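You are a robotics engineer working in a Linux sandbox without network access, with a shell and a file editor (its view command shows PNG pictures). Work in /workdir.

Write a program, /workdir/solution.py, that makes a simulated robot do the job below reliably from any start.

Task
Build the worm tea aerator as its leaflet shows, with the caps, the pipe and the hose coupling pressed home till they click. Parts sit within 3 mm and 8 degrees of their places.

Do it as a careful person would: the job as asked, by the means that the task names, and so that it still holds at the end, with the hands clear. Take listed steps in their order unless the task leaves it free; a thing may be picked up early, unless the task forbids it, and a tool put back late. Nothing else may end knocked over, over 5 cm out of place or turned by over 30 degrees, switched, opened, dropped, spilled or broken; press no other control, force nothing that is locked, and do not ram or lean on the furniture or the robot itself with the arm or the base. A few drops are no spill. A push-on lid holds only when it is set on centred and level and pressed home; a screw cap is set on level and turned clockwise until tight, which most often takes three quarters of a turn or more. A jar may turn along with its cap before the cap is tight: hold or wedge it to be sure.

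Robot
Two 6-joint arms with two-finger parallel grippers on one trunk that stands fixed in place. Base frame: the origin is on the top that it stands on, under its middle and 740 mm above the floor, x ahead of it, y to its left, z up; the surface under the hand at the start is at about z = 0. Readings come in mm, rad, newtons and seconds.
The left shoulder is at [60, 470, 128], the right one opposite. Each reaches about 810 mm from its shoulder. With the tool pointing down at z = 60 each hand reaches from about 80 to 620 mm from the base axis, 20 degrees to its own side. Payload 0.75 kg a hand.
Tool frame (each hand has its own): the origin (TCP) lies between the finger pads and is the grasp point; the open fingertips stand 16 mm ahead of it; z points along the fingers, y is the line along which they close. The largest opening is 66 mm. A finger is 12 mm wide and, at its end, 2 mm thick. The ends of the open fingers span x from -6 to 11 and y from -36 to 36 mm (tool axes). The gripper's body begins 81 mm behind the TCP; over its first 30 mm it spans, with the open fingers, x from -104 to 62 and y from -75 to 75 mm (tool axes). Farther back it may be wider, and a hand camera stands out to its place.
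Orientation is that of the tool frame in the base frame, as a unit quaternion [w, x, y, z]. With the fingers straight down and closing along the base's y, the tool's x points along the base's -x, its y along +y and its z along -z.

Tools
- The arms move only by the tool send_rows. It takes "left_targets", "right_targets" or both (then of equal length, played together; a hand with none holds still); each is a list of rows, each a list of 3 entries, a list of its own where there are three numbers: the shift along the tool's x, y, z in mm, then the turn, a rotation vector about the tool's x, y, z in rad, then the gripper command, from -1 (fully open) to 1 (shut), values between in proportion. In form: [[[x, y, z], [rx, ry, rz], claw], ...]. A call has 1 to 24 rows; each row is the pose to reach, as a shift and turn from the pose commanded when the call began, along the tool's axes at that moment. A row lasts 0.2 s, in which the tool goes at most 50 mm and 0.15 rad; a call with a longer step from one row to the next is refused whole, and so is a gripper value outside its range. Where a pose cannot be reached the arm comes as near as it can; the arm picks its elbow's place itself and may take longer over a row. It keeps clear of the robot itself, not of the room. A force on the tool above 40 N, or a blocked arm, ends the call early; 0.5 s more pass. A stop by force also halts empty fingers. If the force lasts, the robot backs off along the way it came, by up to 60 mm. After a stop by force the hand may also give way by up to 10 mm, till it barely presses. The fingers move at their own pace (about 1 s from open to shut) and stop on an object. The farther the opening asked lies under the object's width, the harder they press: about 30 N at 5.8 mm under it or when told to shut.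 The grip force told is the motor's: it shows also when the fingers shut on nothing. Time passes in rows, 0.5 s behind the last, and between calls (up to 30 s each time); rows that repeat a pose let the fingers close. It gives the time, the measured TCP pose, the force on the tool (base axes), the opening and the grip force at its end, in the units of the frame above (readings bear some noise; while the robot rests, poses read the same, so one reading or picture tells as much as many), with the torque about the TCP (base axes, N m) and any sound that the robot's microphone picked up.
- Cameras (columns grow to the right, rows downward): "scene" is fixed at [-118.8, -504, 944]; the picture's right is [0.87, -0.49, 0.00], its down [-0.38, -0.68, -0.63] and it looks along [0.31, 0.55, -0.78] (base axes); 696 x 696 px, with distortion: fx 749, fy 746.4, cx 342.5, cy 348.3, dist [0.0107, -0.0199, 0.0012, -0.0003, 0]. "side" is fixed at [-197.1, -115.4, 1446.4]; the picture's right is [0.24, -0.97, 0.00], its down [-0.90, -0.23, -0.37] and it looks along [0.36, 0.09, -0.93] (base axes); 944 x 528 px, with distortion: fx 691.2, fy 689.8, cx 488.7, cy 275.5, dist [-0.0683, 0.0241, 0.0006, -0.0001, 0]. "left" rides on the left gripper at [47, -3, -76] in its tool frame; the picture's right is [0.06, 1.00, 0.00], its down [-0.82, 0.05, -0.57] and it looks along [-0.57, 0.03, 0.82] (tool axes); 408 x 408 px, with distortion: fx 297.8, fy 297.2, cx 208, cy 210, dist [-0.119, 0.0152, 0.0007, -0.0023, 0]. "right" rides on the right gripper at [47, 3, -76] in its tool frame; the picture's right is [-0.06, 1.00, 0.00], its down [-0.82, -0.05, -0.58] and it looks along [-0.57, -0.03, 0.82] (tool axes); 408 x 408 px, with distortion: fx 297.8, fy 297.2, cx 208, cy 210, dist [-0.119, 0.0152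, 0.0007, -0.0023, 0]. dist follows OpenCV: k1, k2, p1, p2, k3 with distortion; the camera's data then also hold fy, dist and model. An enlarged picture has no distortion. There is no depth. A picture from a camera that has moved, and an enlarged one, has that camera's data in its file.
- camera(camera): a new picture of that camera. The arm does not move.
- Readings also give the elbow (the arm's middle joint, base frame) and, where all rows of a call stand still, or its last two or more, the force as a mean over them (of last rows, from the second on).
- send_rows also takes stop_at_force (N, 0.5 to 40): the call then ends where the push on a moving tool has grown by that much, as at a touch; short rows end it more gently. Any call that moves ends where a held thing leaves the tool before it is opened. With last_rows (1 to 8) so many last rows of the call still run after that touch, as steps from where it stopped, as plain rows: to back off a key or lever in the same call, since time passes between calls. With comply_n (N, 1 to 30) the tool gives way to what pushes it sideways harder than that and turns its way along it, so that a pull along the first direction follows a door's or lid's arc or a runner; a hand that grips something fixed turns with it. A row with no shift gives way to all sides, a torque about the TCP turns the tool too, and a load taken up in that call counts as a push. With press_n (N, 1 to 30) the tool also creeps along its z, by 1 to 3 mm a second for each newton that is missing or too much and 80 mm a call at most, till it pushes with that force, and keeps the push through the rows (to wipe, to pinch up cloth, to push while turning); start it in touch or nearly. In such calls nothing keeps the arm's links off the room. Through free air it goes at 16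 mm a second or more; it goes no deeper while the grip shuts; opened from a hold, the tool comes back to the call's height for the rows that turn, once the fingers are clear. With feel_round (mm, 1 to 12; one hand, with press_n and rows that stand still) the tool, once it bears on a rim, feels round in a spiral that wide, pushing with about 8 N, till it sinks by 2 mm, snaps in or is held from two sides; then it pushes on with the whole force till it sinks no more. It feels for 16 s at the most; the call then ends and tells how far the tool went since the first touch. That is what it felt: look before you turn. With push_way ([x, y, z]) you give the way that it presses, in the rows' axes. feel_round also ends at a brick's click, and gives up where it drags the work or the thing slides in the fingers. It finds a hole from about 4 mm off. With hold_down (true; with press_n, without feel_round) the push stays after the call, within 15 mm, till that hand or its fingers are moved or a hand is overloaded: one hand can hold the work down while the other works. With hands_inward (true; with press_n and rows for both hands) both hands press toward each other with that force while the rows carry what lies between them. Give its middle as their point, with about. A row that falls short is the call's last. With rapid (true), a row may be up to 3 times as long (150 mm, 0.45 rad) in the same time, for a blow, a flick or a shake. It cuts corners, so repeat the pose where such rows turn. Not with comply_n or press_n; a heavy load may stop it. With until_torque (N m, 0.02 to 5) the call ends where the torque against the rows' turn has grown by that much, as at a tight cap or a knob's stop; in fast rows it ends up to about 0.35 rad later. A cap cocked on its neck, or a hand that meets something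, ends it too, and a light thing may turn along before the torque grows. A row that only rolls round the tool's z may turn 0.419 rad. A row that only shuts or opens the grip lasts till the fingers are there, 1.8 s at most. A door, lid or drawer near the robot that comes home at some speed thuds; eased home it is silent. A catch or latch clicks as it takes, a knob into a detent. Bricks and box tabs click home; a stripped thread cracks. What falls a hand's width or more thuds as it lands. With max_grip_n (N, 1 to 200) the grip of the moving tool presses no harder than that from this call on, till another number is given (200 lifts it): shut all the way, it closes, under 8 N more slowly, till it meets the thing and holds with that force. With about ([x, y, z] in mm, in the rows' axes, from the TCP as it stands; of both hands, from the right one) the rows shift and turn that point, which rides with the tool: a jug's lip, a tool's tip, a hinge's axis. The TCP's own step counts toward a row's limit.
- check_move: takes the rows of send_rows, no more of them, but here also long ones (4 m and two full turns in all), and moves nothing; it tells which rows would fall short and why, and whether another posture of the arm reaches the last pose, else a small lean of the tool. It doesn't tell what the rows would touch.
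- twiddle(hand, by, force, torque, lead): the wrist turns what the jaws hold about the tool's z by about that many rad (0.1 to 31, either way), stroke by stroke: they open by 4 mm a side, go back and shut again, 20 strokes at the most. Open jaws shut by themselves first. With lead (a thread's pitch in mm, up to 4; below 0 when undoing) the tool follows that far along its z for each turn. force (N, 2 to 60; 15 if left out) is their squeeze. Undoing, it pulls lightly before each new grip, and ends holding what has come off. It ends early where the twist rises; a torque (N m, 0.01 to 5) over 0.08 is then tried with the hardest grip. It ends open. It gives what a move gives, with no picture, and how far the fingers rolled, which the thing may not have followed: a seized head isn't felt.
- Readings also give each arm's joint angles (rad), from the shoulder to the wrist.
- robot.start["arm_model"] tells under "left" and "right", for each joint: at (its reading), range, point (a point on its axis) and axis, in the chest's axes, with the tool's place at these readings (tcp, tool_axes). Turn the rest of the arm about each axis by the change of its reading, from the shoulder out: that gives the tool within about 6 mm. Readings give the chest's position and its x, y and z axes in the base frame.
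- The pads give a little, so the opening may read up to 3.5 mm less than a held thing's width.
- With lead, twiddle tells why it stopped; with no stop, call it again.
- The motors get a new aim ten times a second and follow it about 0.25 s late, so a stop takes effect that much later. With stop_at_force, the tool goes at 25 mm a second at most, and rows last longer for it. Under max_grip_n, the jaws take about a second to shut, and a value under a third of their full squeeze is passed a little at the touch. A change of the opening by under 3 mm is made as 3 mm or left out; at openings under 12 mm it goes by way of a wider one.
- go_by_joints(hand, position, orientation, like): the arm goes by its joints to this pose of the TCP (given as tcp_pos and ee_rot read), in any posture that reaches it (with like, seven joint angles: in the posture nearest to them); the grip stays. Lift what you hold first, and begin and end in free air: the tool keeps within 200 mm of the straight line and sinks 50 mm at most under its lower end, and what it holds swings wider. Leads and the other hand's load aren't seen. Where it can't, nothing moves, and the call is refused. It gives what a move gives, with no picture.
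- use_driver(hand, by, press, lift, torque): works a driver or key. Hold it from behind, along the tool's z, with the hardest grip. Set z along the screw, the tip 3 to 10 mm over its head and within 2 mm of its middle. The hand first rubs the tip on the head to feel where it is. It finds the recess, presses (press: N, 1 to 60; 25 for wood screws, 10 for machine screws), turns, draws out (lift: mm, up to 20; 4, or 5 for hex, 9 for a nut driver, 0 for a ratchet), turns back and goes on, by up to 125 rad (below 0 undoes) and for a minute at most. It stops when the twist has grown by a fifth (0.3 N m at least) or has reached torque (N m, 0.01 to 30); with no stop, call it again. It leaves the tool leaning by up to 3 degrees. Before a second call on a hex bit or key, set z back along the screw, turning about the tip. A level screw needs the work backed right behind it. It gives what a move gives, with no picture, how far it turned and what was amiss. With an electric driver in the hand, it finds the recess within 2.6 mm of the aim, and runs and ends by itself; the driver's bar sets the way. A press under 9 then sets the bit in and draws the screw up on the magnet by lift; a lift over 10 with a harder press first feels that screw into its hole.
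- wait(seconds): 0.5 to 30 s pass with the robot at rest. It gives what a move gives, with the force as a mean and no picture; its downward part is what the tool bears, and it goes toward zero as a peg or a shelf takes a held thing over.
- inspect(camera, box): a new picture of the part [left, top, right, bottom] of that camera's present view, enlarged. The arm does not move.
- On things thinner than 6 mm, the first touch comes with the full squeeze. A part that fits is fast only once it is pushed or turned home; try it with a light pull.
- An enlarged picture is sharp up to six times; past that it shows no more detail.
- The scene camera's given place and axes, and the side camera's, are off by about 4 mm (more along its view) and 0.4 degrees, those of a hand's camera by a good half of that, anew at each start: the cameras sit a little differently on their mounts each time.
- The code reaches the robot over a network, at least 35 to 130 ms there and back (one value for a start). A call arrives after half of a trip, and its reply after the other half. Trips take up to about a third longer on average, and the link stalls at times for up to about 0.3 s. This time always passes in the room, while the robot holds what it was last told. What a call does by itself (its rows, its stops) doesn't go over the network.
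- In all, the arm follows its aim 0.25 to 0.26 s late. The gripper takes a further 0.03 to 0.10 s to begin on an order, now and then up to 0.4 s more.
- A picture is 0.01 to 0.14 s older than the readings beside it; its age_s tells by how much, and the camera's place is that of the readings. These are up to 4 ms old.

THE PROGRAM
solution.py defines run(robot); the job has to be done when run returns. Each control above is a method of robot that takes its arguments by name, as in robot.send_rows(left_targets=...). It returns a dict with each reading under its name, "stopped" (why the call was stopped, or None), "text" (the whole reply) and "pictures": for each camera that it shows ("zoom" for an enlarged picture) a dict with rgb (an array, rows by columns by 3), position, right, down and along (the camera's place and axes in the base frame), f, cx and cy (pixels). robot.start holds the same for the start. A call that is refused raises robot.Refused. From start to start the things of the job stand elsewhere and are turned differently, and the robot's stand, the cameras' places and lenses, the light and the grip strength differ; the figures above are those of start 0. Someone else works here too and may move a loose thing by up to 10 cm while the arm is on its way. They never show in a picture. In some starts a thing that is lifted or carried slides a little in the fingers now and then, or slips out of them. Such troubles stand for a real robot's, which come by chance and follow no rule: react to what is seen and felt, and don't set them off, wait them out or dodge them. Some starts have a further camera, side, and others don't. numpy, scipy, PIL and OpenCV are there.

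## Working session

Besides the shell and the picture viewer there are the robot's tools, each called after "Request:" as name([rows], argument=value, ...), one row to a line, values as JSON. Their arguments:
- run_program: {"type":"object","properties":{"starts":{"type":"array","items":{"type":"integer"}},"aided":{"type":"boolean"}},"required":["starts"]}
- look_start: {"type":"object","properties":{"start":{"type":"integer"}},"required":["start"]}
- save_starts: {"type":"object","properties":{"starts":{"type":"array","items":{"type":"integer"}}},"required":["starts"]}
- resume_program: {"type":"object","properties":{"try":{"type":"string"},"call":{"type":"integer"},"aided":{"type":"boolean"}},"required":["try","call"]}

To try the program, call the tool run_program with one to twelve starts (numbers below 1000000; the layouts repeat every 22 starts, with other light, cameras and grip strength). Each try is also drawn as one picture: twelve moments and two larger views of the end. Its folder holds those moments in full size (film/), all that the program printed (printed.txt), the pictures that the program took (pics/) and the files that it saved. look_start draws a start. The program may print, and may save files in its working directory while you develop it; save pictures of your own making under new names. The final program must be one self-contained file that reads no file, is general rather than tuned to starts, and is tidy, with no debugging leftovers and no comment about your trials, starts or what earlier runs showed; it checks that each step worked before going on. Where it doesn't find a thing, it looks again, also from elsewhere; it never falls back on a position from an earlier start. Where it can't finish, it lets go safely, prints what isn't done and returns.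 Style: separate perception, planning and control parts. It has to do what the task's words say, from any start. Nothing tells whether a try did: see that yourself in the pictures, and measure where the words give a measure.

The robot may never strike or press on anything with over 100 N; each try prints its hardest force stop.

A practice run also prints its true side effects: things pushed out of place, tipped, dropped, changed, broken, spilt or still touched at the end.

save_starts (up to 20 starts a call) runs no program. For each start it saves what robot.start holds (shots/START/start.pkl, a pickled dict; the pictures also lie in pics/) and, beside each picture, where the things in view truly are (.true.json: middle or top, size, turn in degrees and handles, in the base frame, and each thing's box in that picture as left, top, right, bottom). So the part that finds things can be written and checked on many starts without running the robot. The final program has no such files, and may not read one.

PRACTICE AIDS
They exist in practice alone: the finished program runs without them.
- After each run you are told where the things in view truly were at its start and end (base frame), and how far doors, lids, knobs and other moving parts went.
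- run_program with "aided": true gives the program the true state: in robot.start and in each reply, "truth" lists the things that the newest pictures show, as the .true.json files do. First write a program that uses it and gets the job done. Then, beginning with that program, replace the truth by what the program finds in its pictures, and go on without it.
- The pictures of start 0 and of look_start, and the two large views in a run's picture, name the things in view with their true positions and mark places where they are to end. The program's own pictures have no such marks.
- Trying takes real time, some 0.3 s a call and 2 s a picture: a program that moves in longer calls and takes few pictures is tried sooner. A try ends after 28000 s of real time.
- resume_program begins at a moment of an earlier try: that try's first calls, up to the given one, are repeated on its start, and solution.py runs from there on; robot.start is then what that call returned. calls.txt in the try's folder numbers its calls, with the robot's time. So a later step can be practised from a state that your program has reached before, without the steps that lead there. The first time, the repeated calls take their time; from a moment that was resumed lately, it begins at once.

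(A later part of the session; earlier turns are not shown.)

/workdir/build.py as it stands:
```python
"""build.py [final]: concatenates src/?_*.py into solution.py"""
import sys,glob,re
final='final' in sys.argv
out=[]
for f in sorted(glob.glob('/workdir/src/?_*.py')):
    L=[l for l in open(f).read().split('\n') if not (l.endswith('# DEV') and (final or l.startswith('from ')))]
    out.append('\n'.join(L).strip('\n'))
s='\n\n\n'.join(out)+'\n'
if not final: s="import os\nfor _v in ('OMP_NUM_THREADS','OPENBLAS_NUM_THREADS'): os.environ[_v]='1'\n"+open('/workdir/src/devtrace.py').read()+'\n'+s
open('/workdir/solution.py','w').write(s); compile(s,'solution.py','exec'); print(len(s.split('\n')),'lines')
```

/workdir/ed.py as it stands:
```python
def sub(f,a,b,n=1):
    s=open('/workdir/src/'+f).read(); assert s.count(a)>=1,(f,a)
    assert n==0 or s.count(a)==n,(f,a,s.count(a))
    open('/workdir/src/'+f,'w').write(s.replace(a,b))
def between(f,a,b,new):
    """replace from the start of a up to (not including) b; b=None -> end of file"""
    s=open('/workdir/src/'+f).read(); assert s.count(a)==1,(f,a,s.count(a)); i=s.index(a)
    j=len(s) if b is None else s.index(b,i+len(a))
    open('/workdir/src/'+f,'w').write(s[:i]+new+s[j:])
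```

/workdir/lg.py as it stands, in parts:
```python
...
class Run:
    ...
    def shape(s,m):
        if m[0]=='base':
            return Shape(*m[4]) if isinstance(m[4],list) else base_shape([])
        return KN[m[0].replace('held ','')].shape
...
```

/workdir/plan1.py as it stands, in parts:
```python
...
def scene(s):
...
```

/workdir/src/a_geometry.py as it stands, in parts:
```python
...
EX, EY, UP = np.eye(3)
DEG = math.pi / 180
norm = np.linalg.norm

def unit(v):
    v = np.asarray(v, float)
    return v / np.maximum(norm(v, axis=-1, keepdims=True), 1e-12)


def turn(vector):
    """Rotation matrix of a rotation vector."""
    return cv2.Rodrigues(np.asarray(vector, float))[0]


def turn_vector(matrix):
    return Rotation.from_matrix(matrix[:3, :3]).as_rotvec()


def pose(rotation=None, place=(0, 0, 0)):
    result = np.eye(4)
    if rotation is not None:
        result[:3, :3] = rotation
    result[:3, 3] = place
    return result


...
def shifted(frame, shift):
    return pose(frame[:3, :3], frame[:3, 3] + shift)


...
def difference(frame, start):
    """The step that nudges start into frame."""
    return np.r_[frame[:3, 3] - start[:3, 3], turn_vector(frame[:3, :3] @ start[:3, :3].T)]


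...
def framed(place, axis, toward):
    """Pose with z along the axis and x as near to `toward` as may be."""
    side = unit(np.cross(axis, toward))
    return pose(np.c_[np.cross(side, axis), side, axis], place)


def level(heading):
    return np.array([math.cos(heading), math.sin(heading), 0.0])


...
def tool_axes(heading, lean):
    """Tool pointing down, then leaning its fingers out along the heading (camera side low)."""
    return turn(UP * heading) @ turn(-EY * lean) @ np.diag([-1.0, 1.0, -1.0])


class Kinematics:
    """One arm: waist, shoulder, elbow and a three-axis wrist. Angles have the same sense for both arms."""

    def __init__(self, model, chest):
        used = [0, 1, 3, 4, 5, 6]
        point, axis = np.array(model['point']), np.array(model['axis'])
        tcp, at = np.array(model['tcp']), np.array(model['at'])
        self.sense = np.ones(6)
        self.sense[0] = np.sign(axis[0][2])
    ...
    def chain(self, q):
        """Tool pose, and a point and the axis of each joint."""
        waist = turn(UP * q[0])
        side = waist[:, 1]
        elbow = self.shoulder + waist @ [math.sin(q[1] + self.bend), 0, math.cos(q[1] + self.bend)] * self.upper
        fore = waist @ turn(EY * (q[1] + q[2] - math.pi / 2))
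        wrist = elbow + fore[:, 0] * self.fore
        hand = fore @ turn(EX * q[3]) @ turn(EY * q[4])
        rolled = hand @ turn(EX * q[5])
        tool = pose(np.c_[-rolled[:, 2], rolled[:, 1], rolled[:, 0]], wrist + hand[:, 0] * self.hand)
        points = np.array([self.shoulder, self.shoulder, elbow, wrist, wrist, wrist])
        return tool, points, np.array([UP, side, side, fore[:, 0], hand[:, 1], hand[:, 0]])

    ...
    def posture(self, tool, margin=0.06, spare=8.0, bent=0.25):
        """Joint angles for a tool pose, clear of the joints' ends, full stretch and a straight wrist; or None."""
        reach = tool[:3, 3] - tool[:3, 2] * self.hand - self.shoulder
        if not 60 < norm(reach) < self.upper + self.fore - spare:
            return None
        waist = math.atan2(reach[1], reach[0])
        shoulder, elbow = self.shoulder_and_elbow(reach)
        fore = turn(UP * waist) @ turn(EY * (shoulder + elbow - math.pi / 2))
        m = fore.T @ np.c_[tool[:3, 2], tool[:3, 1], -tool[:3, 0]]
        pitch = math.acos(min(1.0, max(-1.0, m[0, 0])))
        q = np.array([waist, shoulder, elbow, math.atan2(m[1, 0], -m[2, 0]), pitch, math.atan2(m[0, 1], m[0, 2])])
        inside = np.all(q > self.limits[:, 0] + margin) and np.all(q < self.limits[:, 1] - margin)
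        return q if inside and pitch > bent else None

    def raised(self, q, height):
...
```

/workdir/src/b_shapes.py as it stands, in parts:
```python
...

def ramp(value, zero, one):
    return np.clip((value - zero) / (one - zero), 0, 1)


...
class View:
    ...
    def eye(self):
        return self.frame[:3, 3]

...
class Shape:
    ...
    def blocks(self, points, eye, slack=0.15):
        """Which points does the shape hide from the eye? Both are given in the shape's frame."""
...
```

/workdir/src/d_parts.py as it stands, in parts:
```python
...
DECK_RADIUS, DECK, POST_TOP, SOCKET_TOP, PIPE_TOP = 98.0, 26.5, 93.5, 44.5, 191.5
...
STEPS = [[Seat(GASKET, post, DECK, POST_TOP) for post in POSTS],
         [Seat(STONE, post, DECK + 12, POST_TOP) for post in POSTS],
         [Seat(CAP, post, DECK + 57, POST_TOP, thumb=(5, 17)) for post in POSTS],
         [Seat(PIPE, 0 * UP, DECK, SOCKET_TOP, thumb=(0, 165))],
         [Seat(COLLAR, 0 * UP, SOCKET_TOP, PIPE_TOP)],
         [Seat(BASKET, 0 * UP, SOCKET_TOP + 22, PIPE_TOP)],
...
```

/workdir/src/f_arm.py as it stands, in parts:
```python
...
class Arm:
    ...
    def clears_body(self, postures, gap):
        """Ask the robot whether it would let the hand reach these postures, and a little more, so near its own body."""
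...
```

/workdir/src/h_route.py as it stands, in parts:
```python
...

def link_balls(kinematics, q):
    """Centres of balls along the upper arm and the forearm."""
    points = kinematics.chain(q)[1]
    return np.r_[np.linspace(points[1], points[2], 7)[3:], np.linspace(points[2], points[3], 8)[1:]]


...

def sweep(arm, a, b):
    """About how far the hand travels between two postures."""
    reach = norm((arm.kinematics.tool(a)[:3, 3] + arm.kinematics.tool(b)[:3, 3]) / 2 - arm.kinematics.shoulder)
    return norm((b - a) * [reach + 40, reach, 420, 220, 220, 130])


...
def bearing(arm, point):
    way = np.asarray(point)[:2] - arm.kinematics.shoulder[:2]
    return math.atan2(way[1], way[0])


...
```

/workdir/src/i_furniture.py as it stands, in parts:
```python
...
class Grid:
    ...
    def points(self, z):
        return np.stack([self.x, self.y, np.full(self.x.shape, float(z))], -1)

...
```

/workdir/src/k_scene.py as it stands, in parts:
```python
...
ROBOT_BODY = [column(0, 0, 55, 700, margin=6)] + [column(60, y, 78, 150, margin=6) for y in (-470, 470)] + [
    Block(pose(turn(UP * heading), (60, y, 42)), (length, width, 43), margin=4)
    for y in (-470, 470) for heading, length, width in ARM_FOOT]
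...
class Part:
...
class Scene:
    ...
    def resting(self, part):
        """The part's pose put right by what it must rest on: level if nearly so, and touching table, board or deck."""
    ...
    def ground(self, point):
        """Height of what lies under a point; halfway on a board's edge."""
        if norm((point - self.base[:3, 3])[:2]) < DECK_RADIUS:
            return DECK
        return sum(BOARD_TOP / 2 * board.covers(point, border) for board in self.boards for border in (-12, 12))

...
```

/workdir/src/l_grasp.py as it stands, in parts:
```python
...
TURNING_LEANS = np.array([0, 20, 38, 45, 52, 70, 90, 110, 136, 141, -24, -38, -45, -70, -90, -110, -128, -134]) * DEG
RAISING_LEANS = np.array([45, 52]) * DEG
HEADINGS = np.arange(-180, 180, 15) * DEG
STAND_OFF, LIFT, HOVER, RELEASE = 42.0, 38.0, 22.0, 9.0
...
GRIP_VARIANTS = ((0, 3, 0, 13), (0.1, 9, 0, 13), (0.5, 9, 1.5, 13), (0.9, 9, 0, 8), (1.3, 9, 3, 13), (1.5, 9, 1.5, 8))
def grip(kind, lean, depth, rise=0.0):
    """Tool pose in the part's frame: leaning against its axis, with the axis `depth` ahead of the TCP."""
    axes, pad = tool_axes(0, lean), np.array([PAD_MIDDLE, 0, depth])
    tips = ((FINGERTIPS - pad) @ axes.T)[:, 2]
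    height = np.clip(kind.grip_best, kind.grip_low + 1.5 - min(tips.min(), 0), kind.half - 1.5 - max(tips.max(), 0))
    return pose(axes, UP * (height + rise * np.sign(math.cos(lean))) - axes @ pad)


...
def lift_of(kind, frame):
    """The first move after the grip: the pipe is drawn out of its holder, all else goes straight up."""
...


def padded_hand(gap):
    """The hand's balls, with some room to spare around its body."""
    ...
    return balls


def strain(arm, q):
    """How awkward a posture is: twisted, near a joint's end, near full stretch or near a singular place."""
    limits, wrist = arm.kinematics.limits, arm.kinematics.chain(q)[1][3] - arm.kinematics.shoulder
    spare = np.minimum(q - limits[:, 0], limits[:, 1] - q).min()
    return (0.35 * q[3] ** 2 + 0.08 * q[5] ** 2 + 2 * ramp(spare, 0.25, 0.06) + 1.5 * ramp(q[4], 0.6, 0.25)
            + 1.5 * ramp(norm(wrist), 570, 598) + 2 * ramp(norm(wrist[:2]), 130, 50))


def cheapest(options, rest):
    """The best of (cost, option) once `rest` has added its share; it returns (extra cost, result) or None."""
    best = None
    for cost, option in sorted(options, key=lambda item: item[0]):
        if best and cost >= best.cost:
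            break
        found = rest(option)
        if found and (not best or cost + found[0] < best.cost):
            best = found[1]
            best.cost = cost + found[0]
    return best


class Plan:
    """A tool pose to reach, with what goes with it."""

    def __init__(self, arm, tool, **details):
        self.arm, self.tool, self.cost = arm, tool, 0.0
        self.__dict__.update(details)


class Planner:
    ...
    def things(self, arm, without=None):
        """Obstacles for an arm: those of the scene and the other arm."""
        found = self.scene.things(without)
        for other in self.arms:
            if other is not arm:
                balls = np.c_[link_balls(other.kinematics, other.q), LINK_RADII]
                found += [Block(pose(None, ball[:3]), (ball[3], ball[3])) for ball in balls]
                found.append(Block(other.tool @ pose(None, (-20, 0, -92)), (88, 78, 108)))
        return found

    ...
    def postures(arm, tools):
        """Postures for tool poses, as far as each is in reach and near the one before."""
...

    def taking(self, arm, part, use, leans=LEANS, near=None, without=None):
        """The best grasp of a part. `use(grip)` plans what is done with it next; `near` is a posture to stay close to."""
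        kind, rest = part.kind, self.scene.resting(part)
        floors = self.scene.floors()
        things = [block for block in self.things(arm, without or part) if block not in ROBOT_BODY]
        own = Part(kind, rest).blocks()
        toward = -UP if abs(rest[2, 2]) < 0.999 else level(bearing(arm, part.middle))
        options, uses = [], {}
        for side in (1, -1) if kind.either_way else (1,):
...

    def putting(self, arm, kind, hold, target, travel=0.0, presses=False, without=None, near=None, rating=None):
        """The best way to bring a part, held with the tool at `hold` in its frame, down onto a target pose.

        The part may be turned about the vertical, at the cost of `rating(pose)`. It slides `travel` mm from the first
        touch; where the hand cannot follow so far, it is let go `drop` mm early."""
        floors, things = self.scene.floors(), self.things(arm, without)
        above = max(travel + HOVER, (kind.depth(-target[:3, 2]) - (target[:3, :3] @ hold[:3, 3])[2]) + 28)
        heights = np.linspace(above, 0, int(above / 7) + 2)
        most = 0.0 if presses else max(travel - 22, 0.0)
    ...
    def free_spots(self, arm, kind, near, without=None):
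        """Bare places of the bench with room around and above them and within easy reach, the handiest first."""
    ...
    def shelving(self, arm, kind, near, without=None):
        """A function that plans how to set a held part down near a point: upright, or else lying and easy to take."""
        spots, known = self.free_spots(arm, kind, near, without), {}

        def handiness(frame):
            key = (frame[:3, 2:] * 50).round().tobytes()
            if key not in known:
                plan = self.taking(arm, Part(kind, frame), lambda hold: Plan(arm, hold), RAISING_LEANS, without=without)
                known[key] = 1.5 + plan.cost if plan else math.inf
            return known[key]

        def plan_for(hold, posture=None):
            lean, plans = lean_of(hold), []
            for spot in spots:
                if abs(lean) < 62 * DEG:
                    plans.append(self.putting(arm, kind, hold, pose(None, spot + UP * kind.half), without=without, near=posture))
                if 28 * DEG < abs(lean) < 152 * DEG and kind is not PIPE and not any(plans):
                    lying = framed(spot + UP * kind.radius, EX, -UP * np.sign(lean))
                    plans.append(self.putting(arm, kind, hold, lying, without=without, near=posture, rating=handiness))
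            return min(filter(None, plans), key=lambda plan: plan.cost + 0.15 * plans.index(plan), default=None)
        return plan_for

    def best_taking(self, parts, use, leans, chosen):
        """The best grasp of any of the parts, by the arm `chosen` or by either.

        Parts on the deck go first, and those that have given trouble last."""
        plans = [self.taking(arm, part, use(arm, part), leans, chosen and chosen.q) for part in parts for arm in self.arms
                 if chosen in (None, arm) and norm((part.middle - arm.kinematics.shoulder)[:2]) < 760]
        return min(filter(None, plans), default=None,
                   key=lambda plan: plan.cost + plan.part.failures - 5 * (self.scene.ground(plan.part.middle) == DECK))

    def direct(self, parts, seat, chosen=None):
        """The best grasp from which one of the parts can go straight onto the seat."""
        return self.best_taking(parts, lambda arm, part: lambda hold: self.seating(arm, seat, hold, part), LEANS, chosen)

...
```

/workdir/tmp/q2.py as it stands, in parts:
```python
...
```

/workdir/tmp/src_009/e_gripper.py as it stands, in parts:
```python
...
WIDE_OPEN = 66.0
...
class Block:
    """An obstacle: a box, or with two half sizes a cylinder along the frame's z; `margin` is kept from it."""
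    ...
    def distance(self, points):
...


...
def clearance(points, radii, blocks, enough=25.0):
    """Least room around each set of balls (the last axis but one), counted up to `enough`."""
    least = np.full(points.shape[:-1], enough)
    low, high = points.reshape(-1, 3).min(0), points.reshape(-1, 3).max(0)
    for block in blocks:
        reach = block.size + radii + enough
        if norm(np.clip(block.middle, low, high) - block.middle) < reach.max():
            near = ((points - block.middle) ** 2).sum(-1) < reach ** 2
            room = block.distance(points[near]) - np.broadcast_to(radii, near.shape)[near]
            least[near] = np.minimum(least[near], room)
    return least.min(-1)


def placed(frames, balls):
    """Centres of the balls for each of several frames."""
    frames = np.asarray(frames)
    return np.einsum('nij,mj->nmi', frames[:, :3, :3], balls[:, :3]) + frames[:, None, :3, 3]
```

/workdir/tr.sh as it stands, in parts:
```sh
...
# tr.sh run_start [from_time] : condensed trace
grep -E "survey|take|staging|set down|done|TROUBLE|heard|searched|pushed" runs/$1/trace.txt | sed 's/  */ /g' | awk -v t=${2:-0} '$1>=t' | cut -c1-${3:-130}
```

```bash
cd /workdir && python3 - <<'EOF'
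from ed import *
sub('a_geometry.py','''def turn_vector(matrix):''','''def turn_x(angle):
    c, s = math.cos(angle), math.sin(angle)
    return np.array([[1, 0, 0], [0, c, -s], [0, s, c]])


def turn_y(angle):
    c, s = math.cos(angle), math.sin(angle)
    return np.array([[c, 0, s], [0, 1, 0], [-s, 0, c]])


def turn_z(angle):
    c, s = math.cos(angle), math.sin(angle)
    return np.array([[c, -s, 0], [s, c, 0], [0, 0, 1]])


def turn_vector(matrix):''')
sub('a_geometry.py','''    result = np.eye(4)
''','''    result = IDENTITY.copy()
''')
sub('a_geometry.py','DEG = math.pi / 180\n','IDENTITY = np.eye(4)\nDEG = math.pi / 180\n')
sub('a_geometry.py',"return turn(UP * heading) @ turn(-EY * lean) @ np.diag([-1.0, 1.0, -1.0])","return turn_z(heading) @ turn_y(math.pi - lean)")
between('a_geometry.py',"        waist = turn(UP * q[0])","        points = np.array([self.shoulder","""        waist, lift = turn_z(q[0]), q[1] + self.bend
        side = waist[:, 1]
        elbow = self.shoulder + waist @ (math.sin(lift) * self.upper, 0, math.cos(lift) * self.upper)
        fore = waist @ turn_y(q[1] + q[2] - math.pi / 2)
        wrist = elbow + fore[:, 0] * self.fore
        hand = fore @ turn_x(q[3]) @ turn_y(q[4])
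        tool = pose(hand @ turn_x(q[5]) @ TOOL_IN_HAND, wrist + hand[:, 0] * self.hand)
""")
sub('a_geometry.py','''        fore = turn(UP * waist) @ turn(EY * (shoulder + elbow - math.pi / 2))
        m = fore.T @ np.c_[tool[:3, 2], tool[:3, 1], -tool[:3, 0]]
''','''        m = turn_y(math.pi / 2 - shoulder - elbow) @ turn_z(-waist) @ tool[:3, :3] @ TOOL_IN_HAND.T
''')
sub('a_geometry.py','''        inside = np.all(q > self.limits[:, 0] + margin) and np.all(q < self.limits[:, 1] - margin)
        return q if inside and pitch > bent else None
''','''        return q if pitch > bent and self.spare(q) > margin else None

    def spare(self, q):
        """How far the joints are from their ends."""
        return min((q - self.limits[:, 0]).min(), (self.limits[:, 1] - q).min())
''')
sub('a_geometry.py','class Kinematics:','TOOL_IN_HAND = turn_y(math.pi / 2)\n\n\nclass Kinematics:')
between('h_route.py','def link_balls(','def sweep(','''# Balls along the upper arm and the forearm: their shares of shoulder, elbow and wrist, and their radii.
LINK_SHARES = np.r_[np.linspace((1, 0, 0), (0, 1, 0), 7)[3:], np.linspace((0, 1, 0), (0, 0, 1), 8)[1:]]
LINK_RADII = np.array([35, 35, 38, 45, 40, 35, 35, 35, 38, 38, 38], float)


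def room_along(arm, postures, balls, blocks):
    """Room around the arm and the balls that ride on its tool, for each posture."""
    chains = [arm.kinematics.chain(q) for q in postures]
    hand = placed([tool for tool, _, _ in chains], balls)
    links = LINK_SHARES @ np.array([points[1:4] for _, points, _ in chains])
    return np.minimum(clearance(hand, balls[:, 3], blocks), clearance(links, LINK_RADII, blocks))


''')
sub('l_grasp.py','''                balls = np.c_[link_balls(other.kinematics, other.q), LINK_RADII]
                found += [Block(pose(None, ball[:3]), (ball[3], ball[3])) for ball in balls]
''','''                links = LINK_SHARES @ other.kinematics.chain(other.q)[1][1:4]
                found += [Block(pose(None, middle), (radius, radius)) for middle, radius in zip(links, LINK_RADII)]
''')
between('e_gripper.py','    least = np.full(points.shape[:-1], enough)','def placed(','''    radii = np.broadcast_to(radii, points.shape[:-1])
    least = np.full(radii.shape, enough)
    low, high = points.reshape(-1, 3).min(0), points.reshape(-1, 3).max(0)
    middles, sizes = np.array([block.middle for block in blocks]), np.array([block.size for block in blocks])
    within = norm(np.clip(middles, low, high) - middles, axis=1) < sizes + radii.max() + enough
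    for block in itertools.compress(blocks, within):
        near = ((points - block.middle) ** 2).sum(-1) < (block.size + radii + enough) ** 2
        if near.any():
            least[near] = np.minimum(least[near], block.distance(points[near]) - radii[near])
    return least.min(-1)


''')
sub('e_gripper.py',"""    return np.einsum('nij,mj->nmi', frames[:, :3, :3], balls[:, :3]) + frames[:, None, :3, 3]""","""    return balls[:, :3] @ frames[:, :3, :3].transpose(0, 2, 1) + frames[:, None, :3, 3]""")
sub('b_shapes.py','''def ramp(value, zero, one):
    return np.clip((value - zero) / (one - zero), 0, 1)''','''def ramp(value, zero, one):
    return np.minimum(np.maximum((value - zero) / (one - zero), 0), 1)''')
between('l_grasp.py','    limits, wrist = arm.kinematics.limits','            + 1.5 * ramp(norm(wrist), 570',"""    wrist = arm.kinematics.chain(q)[1][3] - arm.kinematics.shoulder
    return (0.35 * q[3] ** 2 + 0.08 * q[5] ** 2 + 2 * ramp(arm.kinematics.spare(q), 0.25, 0.06) + 1.5 * ramp(q[4], 0.6, 0.25)
""")
between('l_grasp.py','def cheapest(','class Plan:','''def cheapest(options, rest, limit=math.inf):
    """The best of (cost, option), under a limit, once `rest` has added its share; it returns (extra cost, plan) or None."""
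    best = None
    for cost, option in sorted(options, key=lambda item: item[0]):
        if cost >= limit - 0.02:
            break
        found = rest(option)
        if found and cost + found[0] < limit:
            best = found[1]
            limit = best.cost = cost + found[0]
    return best


''')
between('l_grasp.py','    def taking(','    def putting(','''    def taking(self, arm, part, use, leans, near=None, without=None, limit=math.inf):
        """The best grasp of a part. `use(grip)` plans what is done with it next; `near` is a posture to stay close to."""
        kind, rest, use = part.kind, self.scene.resting(part), remembered(use)
        floors, own = self.scene.floors(), Part(kind, rest).blocks()
        things = [block for block in self.things(arm, without or part) if block not in ROBOT_BODY]
        toward = -UP if abs(rest[2, 2]) < 0.999 else level(bearing(arm, part.middle))
        frames = [framed(rest[:3, 3], side * rest[:3, 2], toward) @ pose(turn_z(heading))
                  for side in ((1, -1) if kind.either_way else (1,)) for heading in HEADINGS]
        options = []
        for lean in leans:
            hold = grip(kind, lean, 9)
            for frame in frames:
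                tool = frame @ hold
                q = arm.kinematics.posture(tool) if tool[2, 2] < -0.5 and abs(tool[2, 1]) < 0.5 else None
                if q is not None and use(hold):
                    cost = strain(arm, q) + 4 * tool[2, 1] ** 2 + (0 if near is None else min(sweep(arm, q, near) / 200, 0.7))
                    cost += sum(1.5 * ramp(norm(difference(tool, other)[3:]), 0.7, 0.2) for other in part.tried_grasps)
                    options.append((cost + use(hold).cost, (frame, lean)))

        def rest_of(option):
            frame, lean = option
            for extra, depth, rise, spare in GRIP_VARIANTS:
                hold = grip(kind, lean, depth, rise)
                if depth < 6 and (kind.grip_high - kind.grip_low < 30 or not use(hold)):
                    continue
                tool, opening = frame @ hold, min(kind.width + spare, WIDE_OPEN)
                back = unit(0.25 * UP - tool[:3, 2])
                way = self.postures(arm, [shifted(tool, back * d) for d in np.linspace(0, STAND_OFF, 5)])
                lifted = self.postures(arm, [tool, shifted(tool, lift_of(kind, frame))])
                if len(way) < 5 or len(lifted) < 2:
                    return None
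                hand = padded_hand(opening)
                if room_along(arm, way[:1], hand, floors)[0] < 0.7:
                    continue
                room = room_along(arm, way + lifted[1:], hand, things).min()
                if room < -12:
                    return None
                if room < 1.5 or room_along(arm, way, hand, own).min() < 0.5:
                    continue
                from_body = room_along(arm, way + lifted[1:], hand, ROBOT_BODY).min()
                if from_body < -9 or from_body < 12 and not arm.clears_body([lifted[1], way[-1], way[0]], opening):
                    return None
                plan = Plan(arm, tool, part=part, grip=hold, rest=rest, opening=opening, back=back, lean=lean)
                return extra + 1.5 * ramp(room, 8, 1.5) + 3 * ramp(from_body, 12, -9), plan
            return None
        return cheapest(options, rest_of, limit)

''')
sub('l_grasp.py','class Plan:','''def remembered(function):
    """A function of a pose that works out each answer only once."""
    answers = {}

    def recall(frame):
        key = (frame * [50, 50, 50, 2]).round().astype(int).tobytes()
        if key not in answers:
            answers[key] = function(frame)
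        return answers[key]
    return recall


class Plan:''')
between('l_grasp.py','        spots, known = self.free_spots','        def plan_for','''        spots = self.free_spots(arm, kind, near, without)

        @remembered
        def handiness(frame):
            plan = self.taking(arm, Part(kind, frame), lambda hold: Plan(arm, hold), RAISING_LEANS, without=without)
            return 1.5 + plan.cost if plan else math.inf

''')
between('l_grasp.py','        plans = [self.taking(arm, part, use(arm, part)','    def direct(','''        best, limit = None, math.inf
        pairs = [(norm((part.middle - arm.kinematics.shoulder)[:2]), arm, part) for part in parts for arm in self.arms]
        for reach, arm, part in sorted(pairs, key=lambda pair: abs(pair[0] - 350)):
            if chosen in (None, arm) and reach < 760:
                handicap = part.failures - 5 * (self.scene.ground(part.middle) == DECK)
                plan = self.taking(arm, part, use(arm, part), leans, chosen and chosen.q, limit=limit - handicap)
                if plan:
                    best, limit = plan, plan.cost + handicap
        return best

''')
EOF
sed -i 's/pose(turn(UP \* \([^()]*\)))/pose(turn_z(\1))/g; s/turn(UP \* heading)/turn_z(heading)/g' src/*.py; grep -n "turn(UP\|turn(-UP\|turn(EY\|link_balls" src/*.py | cut -c1-150
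python3 plan1.py 0 10 14| cut -c1-420; python3 tmp/q2.py 2 8
```

```text
src/i_furniture.py:68:    return pose(turn(UP * math.atan2(frame[1, 0], frame[0, 0])), frame[:3, 3] * [1, 1, 0])
src/i_furniture.py:107:        turned = [pose(turn(UP * (quarter - angle) * DEG), middle) for quarter in (0, 90)]
src/i_furniture.py:142:            found.append(pose(turn(-UP * math.atan(slope)), grid.place(row, column)))
src/i_furniture.py:148:    face = frame @ pose(turn(EY * (math.pi / 2 - LEAFLET_SLOPE))) @ pose(None, (30, 0, LEAFLET_SLANT / 2))
0 9s gask: l l10 c0.3 d0, l l10 c0.3 d0, l l10 c0.3 d0, l l0 c0.6 d0 | ston: l l10 c0.2 d0, l l20 c0.2 d0, l l10 c0.2 d0, l l20 c0.2 d0 | cap: l l10 c0.6 d0, l l10 c0.7 d0, l l30 c2.0 d0, l l-24 c2.4 d0 | pipe: r l20 c1.9 d0 | coll: r l30 c0.8 d13 | bask: l l38 c0.4 d0 | lid: r l30 c0.6 d0 | coup: NONE(90)
10 11s gask: l l20 c0.3 d0, r l30 c0.2 d0, l l10 c0.3 d0, l l10 c0.3 d0 | ston: l l20 c0.0 d0, l l20 c0.1 d0, l l10 c0.2 d0, l l52 c3.3 d0 | cap: r l30 c0.5 d0, l l10 c0.7 d0, l l10 c1.0 d0, l l-24 c4.3 d0 | pipe: r l10 c0.1 d0 | coll: r l52 c4.8 d20 | bask: NONE(168) | lid: r l20 c0.4 d0 | coup: r l45 c0.4 d0
14 9s gask: l l20 c0.1 d0, l l10 c0.3 d0, l l10 c0.4 d0, NONE(0,86) | ston: l l20 c0.0 d0, l l20 c0.0 d0, l l20 c0.1 d0, l l20 c0.1 d0 | cap: l l20 c0.7 d0, l l10 c0.6 d0, l l10 c0.6 d0, NONE(90) | pipe: r l30 c2.6 d0 | coll: l l30 c1.2 d13 | bask: r l38 c0.7 d0 | lid: r l38 c0.8 d0 | coup: r l45 c3.1 d0
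2 2.3s [173. 144.   9.] right lean -134 cost 3.3 -> [ 140. -180.   12.] [-1.  0.  0.] ['r45 2.0', 'r45 3.1', 'r45 3.5', 'r45 3.3']
8 2.1s [173. 211.   9.] right lean -134 cost 3.2 -> [ 100. -180.   12.] [ 0.9 -0.4  0. ] ['r52 4.1', 'r52 4.4', 'r52 4.5', 'r52 4.4']
```

```bash
cd /workdir && python3 - <<'EOF'
from ed import *
between('l_grasp.py','        spots = self.free_spots(arm, kind, near, without)','        def plan_for','''        spots = self.free_spots(arm, kind, near, without)
        seat = min((seat for seats in STEPS for seat in seats if seat.kind is kind), key=lambda seat: seat in self.scene.built)
        seating = remembered(lambda hold: self.seating(arm, seat, hold, without))

        @remembered
        def handiness(frame):
            plan = self.taking(arm, Part(kind, frame), seating, RAISING_LEANS, without=without)
            return 0.5 + plan.cost if plan else math.inf

''')
sub('l_grasp.py','RAISING_LEANS = np.array([45, 52]) * DEG','RAISING_LEANS = np.array([38, 45, 52]) * DEG')
EOF
python3 tmp/q2.py 2 6 8 15 18; python3 build.py
```

```text
2 3.5s [173. 144.   9.] right lean -134 cost 3.9 -> [ 140. -180.   12.] [-1.  0.  0.] ['r45 2.0', 'r45 3.1', 'r45 3.5', 'r45 3.3']
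6 1.7s [251. 404.   8.] left lean 136 cost 4.0 -> [320. 440.  12.] [ 0.1  1.  -0. ] ['l45 2.1', 'l45 3.1', 'l45 1.8', 'l45 1.4']
8 3.3s [173. 211.   9.] right lean -134 cost 3.9 -> [ 100. -180.   12.] [0.6 0.8 0. ] ['r45 1.8', 'r45 2.9', 'l45 2.0', 'l45 1.7']
15 3.2s [172. 121.   9.] left lean 136 cost 3.7 -> [100. 180.  12.] [-1.  -0.1 -0. ] ['l45 1.7', 'l45 2.1', 'l45 1.3', 'l45 1.0']
18 2.9s [172. 209.   8.] left lean 136 cost 4.0 -> [ 80. 200.  12.] [-1.  -0.1 -0. ] ['l45 2.0', 'l45 3.1', 'l45 1.7', 'l45 1.3']
2726 lines
```

Request:
run_program(starts=[0,2,8,14,16,3])

```text
start 0: the program crashed; ended at 890 s after 535 calls; force stops 0; side effects: none; picture: runs/015_start0/film.png
truly, at the start (base frame, mm): rubber gasket middle [288.0, 501.0, 6.0], turned -148.0 degrees; air stone middle [408.0, 496.0, 23.0], turned 101.0 degrees; rubber gasket middle [448.0, 339.0, 6.0], turned 68.0 degrees; air stone middle [357.0, 367.0, 32.0], turned -16.0 degrees; rubber gasket middle [444.0, 432.0, 6.0], turned 148.0 degrees; air stone middle [355.0, 490.0, 23.0], turned -20.0 degrees; rubber gasket middle [352.0, 243.0, 15.0], turned -11.0 degrees; air stone middle [285.0, 373.0, 32.0], turned -68.0 degrees; spacer collar middle [434.0, -76.0, 11.0], turned 46.0 degrees; mesh basket middle [328.0, -175.0, 49.0], turned -157.0 degrees; basket lid middle [205.0, -207.0, 18.0], turned -79.0 degrees; stone cap middle [201.0, 436.0, 9.0], turned -139.0 degrees; stone cap middle [196.0, 386.0, 9.0], turned -156.0 degrees; stone cap middle [202.0, 271.0, 9.0], turned 20.0 degrees; stone cap middle [226.0, 317.0, 18.0], turned 77.0 degrees; air pipe middle [368.0, -271.0, 92.0], turned -90.0 degrees
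truly, at the end (base frame, mm): rubber gasket middle [275.0, 111.0, 33.0], turned 144.0 degrees; air stone middle [375.0, 11.0, 62.0], turned 42.0 degrees; rubber gasket middle [275.0, 11.0, 33.0], turned 21.0 degrees; air stone middle [275.0, 11.0, 62.0], turned -61.0 degrees; rubber gasket middle [374.0, 110.0, 33.0], turned 88.0 degrees; air stone middle [375.0, 110.0, 62.0], turned -73.0 degrees; rubber gasket middle [375.0, 11.0, 33.0], turned -29.0 degrees; air stone middle [275.0, 111.0, 62.0], turned -105.0 degrees; spacer collar middle [325.0, 60.0, 56.0], turned 90.0 degrees; mesh basket middle [326.0, 61.0, 107.0], turned -97.0 degrees; basket lid middle [325.0, 60.0, 157.0], turned 165.0 degrees; stone cap middle [275.0, 110.0, 93.0], turned 160.0 degrees; stone cap middle [375.0, 110.0, 93.0], turned 171.0 degrees; stone cap middle [275.0, 10.0, 93.0], turned -34.0 degrees; stone cap middle [375.0, 10.0, 93.0], turned 64.0 degrees; air pipe middle [325.0, 60.0, 110.0], turned -59.0 degrees
Traceback (most recent call last):
  File "solution.py", line 2716, in run
    job.build()
    ~~~~~~~~~^^
  File "solution.py", line 2693, in build
    if self.fill(seat):
       ~~~~~~~~~^^^^^^
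  File "solution.py", line 2654, in fill
    self.recover(last, seat)
    ~~~~~~~~~~~~^^^^^^^^^^^^
  File "solution.py", line 2638, in recover
    self.search(*lost, looks=5)
    ~~~~~~~~~~~^^^^^^^^^^^^^^^^
  File "solution.py", line 2573, in search
    self.scene.find_pipe([view] if kind is PIPE else [])
    ~~~~~~~~~~~~~~~~~~~~^^^^^^^^^^^^^^^^^^^^^^^^^^^^^^^^
  File "solution.py", line 1800, in find_pipe
    fit = Fit(views, PIPE.shape, frame, (6, 4, 3, 2), (frame, firmness([4, 4, 1], 0.03)),
  File "solution.py", line 533, in __init__
    self.frame, self.seen_from = frame, views[0].frame
                                        ~~~~~^^^
IndexError: list index out of range

start 2: the program crashed; ended at 879 s after 499 calls; force stops 0; side effects: none; picture: runs/015_start2/film.png
truly, at the start (base frame, mm): rubber gasket middle [454.0, 200.0, 6.0], turned 165.0 degrees; air stone middle [322.0, 315.0, 32.0], turned 117.0 degrees; rubber gasket middle [322.0, 397.0, 6.0], turned 145.0 degrees; air stone middle [350.0, 239.0, 32.0], turned -4.0 degrees; rubber gasket middle [321.0, 185.0, 15.0], turned 4.0 degrees; air stone middle [432.0, 379.0, 23.0], turned 29.0 degrees; rubber gasket middle [437.0, 112.0, 6.0], turned -24.0 degrees; air stone middle [403.0, 227.0, 32.0], turned -84.0 degrees; spacer collar middle [281.0, -287.0, 20.0], turned 21.0 degrees; mesh basket middle [346.0, -205.0, 49.0], turned -167.0 degrees; basket lid middle [209.0, -333.0, 16.0], turned 158.0 degrees; stone cap middle [274.0, 312.0, 18.0], turned -172.0 degrees; stone cap middle [225.0, 255.0, 18.0], turned 163.0 degrees; stone cap middle [269.0, 393.0, 9.0], turned -160.0 degrees; stone cap middle [171.0, 145.0, 9.0], turned -85.0 degrees; air pipe middle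 [382.0, -390.0, 92.0], turned -91.0 degrees
truly, at the end (base frame, mm): rubber gasket middle [275.0, -90.0, 33.0], turned 115.0 degrees; air stone middle [276.0, 10.0, 62.0], turned 82.0 degrees; rubber gasket middle [375.0, 10.0, 33.0], turned 107.0 degrees; air stone middle [275.0, -91.0, 62.0], turned -4.0 degrees; rubber gasket middle [275.0, 10.0, 33.0], turned 32.0 degrees; air stone middle [375.0, 11.0, 62.0], turned -13.0 degrees; rubber gasket middle [375.0, -91.0, 33.0], turned -72.0 degrees; air stone middle [375.0, -90.0, 62.0], turned -17.0 degrees; spacer collar middle [325.0, -39.0, 56.0], turned -7.0 degrees; mesh basket middle [324.0, -40.0, 107.0], turned -137.0 degrees; basket lid middle [324.0, -40.0, 157.0], turned 47.0 degrees; stone cap middle [275.0, -90.0, 93.0], turned -160.0 degrees; stone cap middle [375.0, -90.0, 93.0], turned 109.0 degrees; stone cap middle [375.0, 10.0, 93.0], turned 161.0 degrees; stone cap middle [275.0, 10.0, 94.0], turned 89.0 degrees; air pipe middle [325.0, -40.0, 110.0], turned -47.0 degrees
Traceback (most recent call last):
  File "solution.py", line 2716, in run
    job.build()
    ~~~~~~~~~^^
  File "solution.py", line 2693, in build
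    if self.fill(seat):
       ~~~~~~~~~^^^^^^
  File "solution.py", line 2659, in fill
    self.fetch(seat)
    ~~~~~~~~~~^^^^^^
  File "solution.py", line 2602, in fetch
    parts = self.candidates(seat.kind)
  File "solution.py", line 2590, in candidates
    self.search(kind, scene.base[:3, 3])
    ~~~~~~~~~~~^^^^^^^^^^^^^^^^^^^^^^^^^
  File "solution.py", line 2573, in search
    self.scene.find_pipe([view] if kind is PIPE else [])
    ~~~~~~~~~~~~~~~~~~~~^^^^^^^^^^^^^^^^^^^^^^^^^^^^^^^^
  File "solution.py", line 1800, in find_pipe
    fit = Fit(views, PIPE.shape, frame, (6, 4, 3, 2), (frame, firmness([4, 4, 1], 0.03)),
  File "solution.py", line 533, in __init__
    self.frame, self.seen_from = frame, views[0].frame
                                        ~~~~~^^^
IndexError: list index out of range

start 8: the program ran to its end; ended at 1052 s after 571 calls; force stops 0; side effects: none; picture: runs/015_start8/film.png
truly, at the start (base frame, mm): rubber gasket middle [355.0, 327.0, 15.0], turned 106.0 degrees; air stone middle [445.0, 278.0, 14.0], turned -94.0 degrees; rubber gasket middle [385.0, 393.0, 6.0], turned -15.0 degrees; air stone middle [455.0, 150.0, 14.0], turned -93.0 degrees; rubber gasket middle [421.0, 249.0, 13.0], turned 114.0 degrees; air stone middle [307.0, 303.0, 32.0], turned -93.0 degrees; rubber gasket middle [290.0, 196.0, 15.0], turned 98.0 degrees; air stone middle [447.0, 95.0, 23.0], turned 117.0 degrees; spacer collar middle [381.0, -452.0, 11.0], turned -4.0 degrees; mesh basket middle [351.0, -183.0, 49.0], turned 86.0 degrees; basket lid middle [240.0, -193.0, 19.0], turned 62.0 degrees; stone cap middle [224.0, 317.0, 18.0], turned 45.0 degrees; stone cap middle [263.0, 128.0, 18.0], turned 131.0 degrees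; stone cap middle [176.0, 211.0, 9.0], turned -173.0 degrees; stone cap middle [198.0, 90.0, 9.0], turned 154.0 degrees; air pipe middle [385.0, -363.0, 92.0], turned -87.0 degrees
truly, at the end (base frame, mm): rubber gasket middle [275.0, -89.0, 33.0], turned 17.0 degrees; air stone middle [275.0, 11.0, 62.0], turned 123.0 degrees; rubber gasket middle [375.0, 11.0, 33.0], turned -58.0 degrees; air stone middle [375.0, 10.0, 62.0], turned 50.0 degrees; rubber gasket middle [275.0, 11.0, 33.0], turned 7.0 degrees; air stone middle [275.0, -90.0, 62.0], turned -101.0 degrees; rubber gasket middle [374.0, -90.0, 33.0], turned 44.0 degrees; air stone middle [375.0, -90.0, 62.0], turned 132.0 degrees; spacer collar middle [325.0, -40.0, 56.0], turned 129.0 degrees; mesh basket middle [325.0, -40.0, 107.0], turned 114.0 degrees; basket lid middle [325.0, -40.0, 157.0], turned 108.0 degrees; stone cap middle [375.0, 10.0, 93.0], turned 3.0 degrees; stone cap middle [275.0, -90.0, 93.0], turned 151.0 degrees; stone cap middle [275.0, 10.0, 93.0], turned -129.0 degrees; stone cap middle [375.0, -90.0, 93.0], turned -151.0 degrees; air pipe middle [325.0, -40.0, 110.0], turned -46.0 degrees
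The aerator is built.

start 14: the program ran to its end; ended at 2651 s after 1084 calls; force stops 0; side effects: none; picture: runs/015_start14/film.png
truly, at the start (base frame, mm): rubber gasket middle [454.0, 357.0, 15.0], turned -116.0 degrees; air stone middle [444.0, 449.0, 32.0], turned 147.0 degrees; rubber gasket middle [403.0, 196.0, 6.0], turned -125.0 degrees; air stone middle [495.0, 423.0, 23.0], turned 69.0 degrees; rubber gasket middle [498.0, 239.0, 6.0], turned -165.0 degrees; air stone middle [376.0, 409.0, 32.0], turned -139.0 degrees; rubber gasket middle [371.0, 279.0, 15.0], turned 77.0 degrees; air stone middle [430.0, 247.0, 32.0], turned -90.0 degrees; spacer collar middle [347.0, -118.0, 20.0], turned -94.0 degrees; mesh basket middle [424.0, -228.0, 49.0], turned -87.0 degrees; basket lid middle [247.0, -280.0, 15.0], turned -43.0 degrees; stone cap middle [296.0, 326.0, 18.0], turned 115.0 degrees; stone cap middle [260.0, 479.0, 9.0], turned 173.0 degrees; stone cap middle [248.0, 393.0, 12.0], turned 76.0 degrees; stone cap middle [302.0, 230.0, 18.0], turned 56.0 degrees; air pipe middle [426.0, -278.0, 92.0], turned -90.0 degrees
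truly, at the end (base frame, mm): rubber gasket middle [325.0, 111.0, 33.0], turned -155.0 degrees; air stone middle [326.0, 10.0, 62.0], turned 76.0 degrees; rubber gasket middle [424.0, 110.0, 33.0], turned -70.0 degrees; air stone middle [325.0, 111.0, 62.0], turned 22.0 degrees; rubber gasket middle [425.0, 10.0, 33.0], turned 157.0 degrees; air stone middle [425.0, 10.0, 62.0], turned -150.0 degrees; rubber gasket middle [325.0, 11.0, 33.0], turned 64.0 degrees; air stone middle [425.0, 109.0, 62.0], turned -149.0 degrees; spacer collar middle [347.0, -118.0, 20.0], turned -94.0 degrees; mesh basket middle [424.0, -228.0, 49.0], turned -87.0 degrees; basket lid middle [247.0, -280.0, 15.0], turned -43.0 degrees; stone cap middle [325.0, 10.0, 93.0], turned 101.0 degrees; stone cap middle [425.0, 110.0, 93.0], turned 141.0 degrees; stone cap middle [325.0, 110.0, 93.0], turned -95.0 degrees; stone cap middle [425.0, 10.0, 93.0], turned 94.0 degrees; air pipe middle [78.0, 34.0, 8.0], turned 158.0 degrees
Stopped: the pipe is not where it was.
Not in place or not clicked home: pipe, collar, basket, lid, coupling.

start 16: the program ran to its end; ended at 882 s after 491 calls; force stops 0; side effects: none; picture: runs/015_start16/film.png
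truly, at the start (base frame, mm): rubber gasket middle [406.0, 440.0, 6.0], turned -18.0 degrees; air stone middle [395.0, 499.0, 23.0], turned -7.0 degrees; rubber gasket middle [356.0, 254.0, 15.0], turned -5.0 degrees; air stone middle [297.0, 391.0, 32.0], turned 101.0 degrees; rubber gasket middle [274.0, 215.0, 13.0], turned -165.0 degrees; air stone middle [282.0, 456.0, 32.0], turned 175.0 degrees; rubber gasket middle [408.0, 219.0, 6.0], turned 102.0 degrees; air stone middle [405.0, 326.0, 23.0], turned -9.0 degrees; spacer collar middle [176.0, -103.0, 20.0], turned -122.0 degrees; mesh basket middle [281.0, -92.0, 49.0], turned 49.0 degrees; basket lid middle [203.0, -184.0, 19.0], turned -92.0 degrees; stone cap middle [147.0, 279.0, 9.0], turned -69.0 degrees; stone cap middle [220.0, 328.0, 18.0], turned 144.0 degrees; stone cap middle [151.0, 212.0, 9.0], turned 173.0 degrees; stone cap middle [190.0, 452.0, 18.0], turned -97.0 degrees; air pipe middle [311.0, -258.0, 92.0], turned -92.0 degrees
truly, at the end (base frame, mm): rubber gasket middle [225.0, 110.0, 33.0], turned -124.0 degrees; air stone middle [225.0, 111.0, 62.0], turned -94.0 degrees; rubber gasket middle [324.0, 110.0, 33.0], turned -39.0 degrees; air stone middle [225.0, 10.0, 62.0], turned 48.0 degrees; rubber gasket middle [225.0, 11.0, 33.0], turned -120.0 degrees; air stone middle [325.0, 110.0, 62.0], turned 124.0 degrees; rubber gasket middle [325.0, 10.0, 33.0], turned 77.0 degrees; air stone middle [325.0, 11.0, 62.0], turned -47.0 degrees; spacer collar middle [276.0, 61.0, 56.0], turned -82.0 degrees; mesh basket middle [275.0, 60.0, 107.0], turned 103.0 degrees; basket lid middle [275.0, 60.0, 157.0], turned -42.0 degrees; stone cap middle [225.0, 10.0, 93.0], turned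 -102.0 degrees; stone cap middle [325.0, 110.0, 93.0], turned 88.0 degrees; stone cap middle [325.0, 10.0, 93.0], turned -161.0 degrees; stone cap middle [225.0, 110.0, 93.0], turned -155.0 degrees; air pipe middle [275.0, 60.0, 110.0], turned -63.0 degrees
The aerator is built.

start 3: the program ran to its end; ended at 1008 s after 632 calls; force stops 0; side effects: none; picture: runs/015_start3/film.png
truly, at the start (base frame, mm): rubber gasket middle [369.0, 358.0, 15.0], turned 17.0 degrees; air stone middle [326.0, 436.0, 23.0], turned 172.0 degrees; rubber gasket middle [340.0, 294.0, 15.0], turned -136.0 degrees; air stone middle [434.0, 237.0, 23.0], turned -128.0 degrees; rubber gasket middle [424.0, 428.0, 6.0], turned 163.0 degrees; air stone middle [450.0, 301.0, 23.0], turned -101.0 degrees; rubber gasket middle [427.0, 149.0, 6.0], turned -47.0 degrees; air stone middle [323.0, 142.0, 15.0], turned 174.0 degrees; spacer collar middle [272.0, -168.0, 17.0], turned 154.0 degrees; mesh basket middle [376.0, -262.0, 49.0], turned 171.0 degrees; basket lid middle [215.0, -333.0, 16.0], turned 60.0 degrees; stone cap middle [211.0, 424.0, 9.0], turned 97.0 degrees; stone cap middle [203.0, 144.0, 9.0], turned 179.0 degrees; stone cap middle [296.0, 141.0, 9.0], turned -28.0 degrees; stone cap middle [197.0, 348.0, 9.0], turned -144.0 degrees; air pipe middle [405.0, -335.0, 92.0], turned -70.0 degrees
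truly, at the end (base frame, mm): rubber gasket middle [275.0, 61.0, 33.0], turned -17.0 degrees; air stone middle [375.0, 60.0, 62.0], turned 127.0 degrees; rubber gasket middle [275.0, -40.0, 33.0], turned -172.0 degrees; air stone middle [375.0, -40.0, 62.0], turned -169.0 degrees; rubber gasket middle [374.0, 60.0, 33.0], turned 102.0 degrees; air stone middle [275.0, -40.0, 62.0], turned -143.0 degrees; rubber gasket middle [375.0, -39.0, 33.0], turned -65.0 degrees; air stone middle [275.0, 60.0, 62.0], turned 37.0 degrees; spacer collar middle [324.0, 10.0, 56.0], turned 116.0 degrees; mesh basket middle [325.0, 9.0, 107.0], turned 153.0 degrees; basket lid middle [325.0, 9.0, 157.0], turned -49.0 degrees; stone cap middle [275.0, 60.0, 93.0], turned -83.0 degrees; stone cap middle [375.0, -40.0, 93.0], turned -129.0 degrees; stone cap middle [375.0, 60.0, 93.0], turned 108.0 degrees; stone cap middle [275.0, -40.0, 93.0], turned -50.0 degrees; air pipe middle [325.0, 10.0, 110.0], turned -30.0 degrees
The aerator is built.
```

```bash
cd /workdir; for s in 0 2 8 16 3; do echo == $s; grep -E "TROUBLE|staging|NO PLAN|END|no click|misses|set down|stopped|searched" runs/015_start$s/trace.txt | sed 's/  */ /g' | cut -c1-170; done; echo; grep -B12 -A4 "TROUBLE Slip" runs/015_start0/trace.txt | sed 's/  */ /g' | cut -c1-220
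```

```text
== 0
 93.3 c61 v25 misses [0.13 0.18 0.21 0.24 0.25 0.33 0.45 0.45 0.52 0.54 1.23 1.29]
 646.2 c343 v93 take pipe [ 368.85 -268.99 91.59] [0. 0. 1.] right lean 0.00 cost 0.00 staging
 854.3 c444 v116 take coupling [ 214.21 -339.46 12.9 ] [-0.73 -0.69 0.02] right lean -90.00 cost 2.62 staging
 880.9 c454 v118 [right send_rows] stopped in row 10 (right hand): the held thing left the tool; the commanded pose is now the measured one
 880.9 c454 v118 TROUBLE Slip stopped in row 10 (right hand): the held thing left the tool; the commanded pose is now the measured one
 889.9 c459 v119 END cpu 74 real 874
== 2
 100.3 c65 v27 misses [0.14 0.25 0.25 0.28 0.33 0.4 0.41 0.41 0.45 0.53 0.55 0.55 1.37 1.57]
 583.6 c317 v90 take cap [172.72 144.27 8.53] [ 0.04 -0.03 -1. ] left lean 136.00 cost 5.15 staging
 617.8 c330 v93 set down [139.29 159.36 11.77] [-1. 0.01 0.01] force [-1.2 0.2 -0.6]
 675.6 c358 v98 take pipe [ 385.18 -389.49 91.48] [0. 0. 1.] right lean 0.00 cost 0.00 staging
 878.7 c456 v122 END cpu 70 real 872
== 8
 95.4 c62 v25 misses [0.18 0.27 0.33 0.55 0.57 0.58 0.59 0.67 0.71 0.91 1.46 1.53]
 650.2 c340 v92 take cap [172.81 211.54 8.5 ] [-0. -0.01 -1. ] left lean 136.00 cost 5.11 staging
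 684.2 c353 v95 set down [119.74 180.92 12.01] [-0.98 -0.2 0.01] force [ 1.7 -0.6 1.3]
 745.8 c382 v100 take pipe [ 385.54 -363.53 90.61] [0. 0.01 1. ] right lean -24.00 cost 0.00 staging
 943.2 c481 v123 take coupling [ 225.62 -403.58 18.93] [-0.45 -0.89 0.02] right lean 90.00 cost 1.49 staging
 998.5 c498 v127 set down [ 139.6 -180.37 13.85] [ 0.28 0.96 -0.01] force [-0.2 2.3 8.4]
1052.3 c528 v132 END cpu 79 real 1036
== 16
 96.2 c63 v26 misses [0.08 0.1 0.33 0.34 0.42 0.48 0.62 0.62 0.67 0.67 1.13 2.13]
 127.6 c65 v27 TROUBLE Missing the gasket is not where it was
 130.6 c67 v28 searched [(349, 255, 15), (401, 221, 5), (397, 441, 6), (217, 171, 4)]
 628.2 c344 v96 take pipe [ 305.52 -256.58 91.58] [ 0. -0.01 1. ] right lean 20.00 cost 0.00 staging
 882.1 c472 v124 END cpu 75 real 895
== 3
 101.2 c66 v27 misses [0.18 0.24 0.26 0.27 0.33 0.33 0.34 0.35 0.5 0.53 0.58 0.62 0.79 1.11]
 272.8 c152 v48 TROUBLE Missing the gasket is not where it was
 275.9 c154 v49 searched [(386, -244, 25), (346, 340, 15)]
 280.8 c156 v50 searched [(386, -244, 25), (347, 340, 15)]
 289.3 c159 v51 searched [(386, -244, 25), (346, 339, 15)]
 449.2 c250 v75 take cap [296. 141.51 8.54] [-0.01 -0.02 1. ] left lean -24.00 cost 1.52 staging
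 490.9 c264 v78 set down [ 80.13 198.91 8.29] [-0. 0. 1.] force [ 1. -1.9 -0.2]
 757.6 c394 v104 take pipe [ 402.69 -336.2 91.49] [-0. -0.01 1. ] right lean -24.00 cost 0.00 staging
1008.3 c517 v132 END cpu 77 real 1018

 862.5 c446 v117 check_move every row is in reach
 862.5 c446 v117 check_move every row is in reach
 862.5 c446 v117 check_move every row is in reach
 862.5 c446 v117 check_move every row is in reach
 862.5 c446 v117 check_move every row is in reach
 862.5 c446 v117 check_move every row is in reach
 868.6 c448 v118 follow 0.79 0.82 164 [0.5 0. 0.33]
 868.6 c448 v118 near look [0.5 0. 0.95] 0.26 lean -90.00
 873.8 c450 v118 grasp miss [0.9 0.58 1.93]
 875.4 c451 v118 grasp miss [0.87 0.69 1.92]
 878.0 c453 v118 gap 25.10 squeeze 28.40
 880.9 c454 v118 [right send_rows] stopped in row 10 (right hand): the held thing left the tool; the commanded pose is now the measured one
 880.9 c454 v118 TROUBLE Slip stopped in row 10 (right hand): the held thing left the tool; the commanded pose is now the measured one
 889.9 c459 v119 END cpu 74 real 874
```

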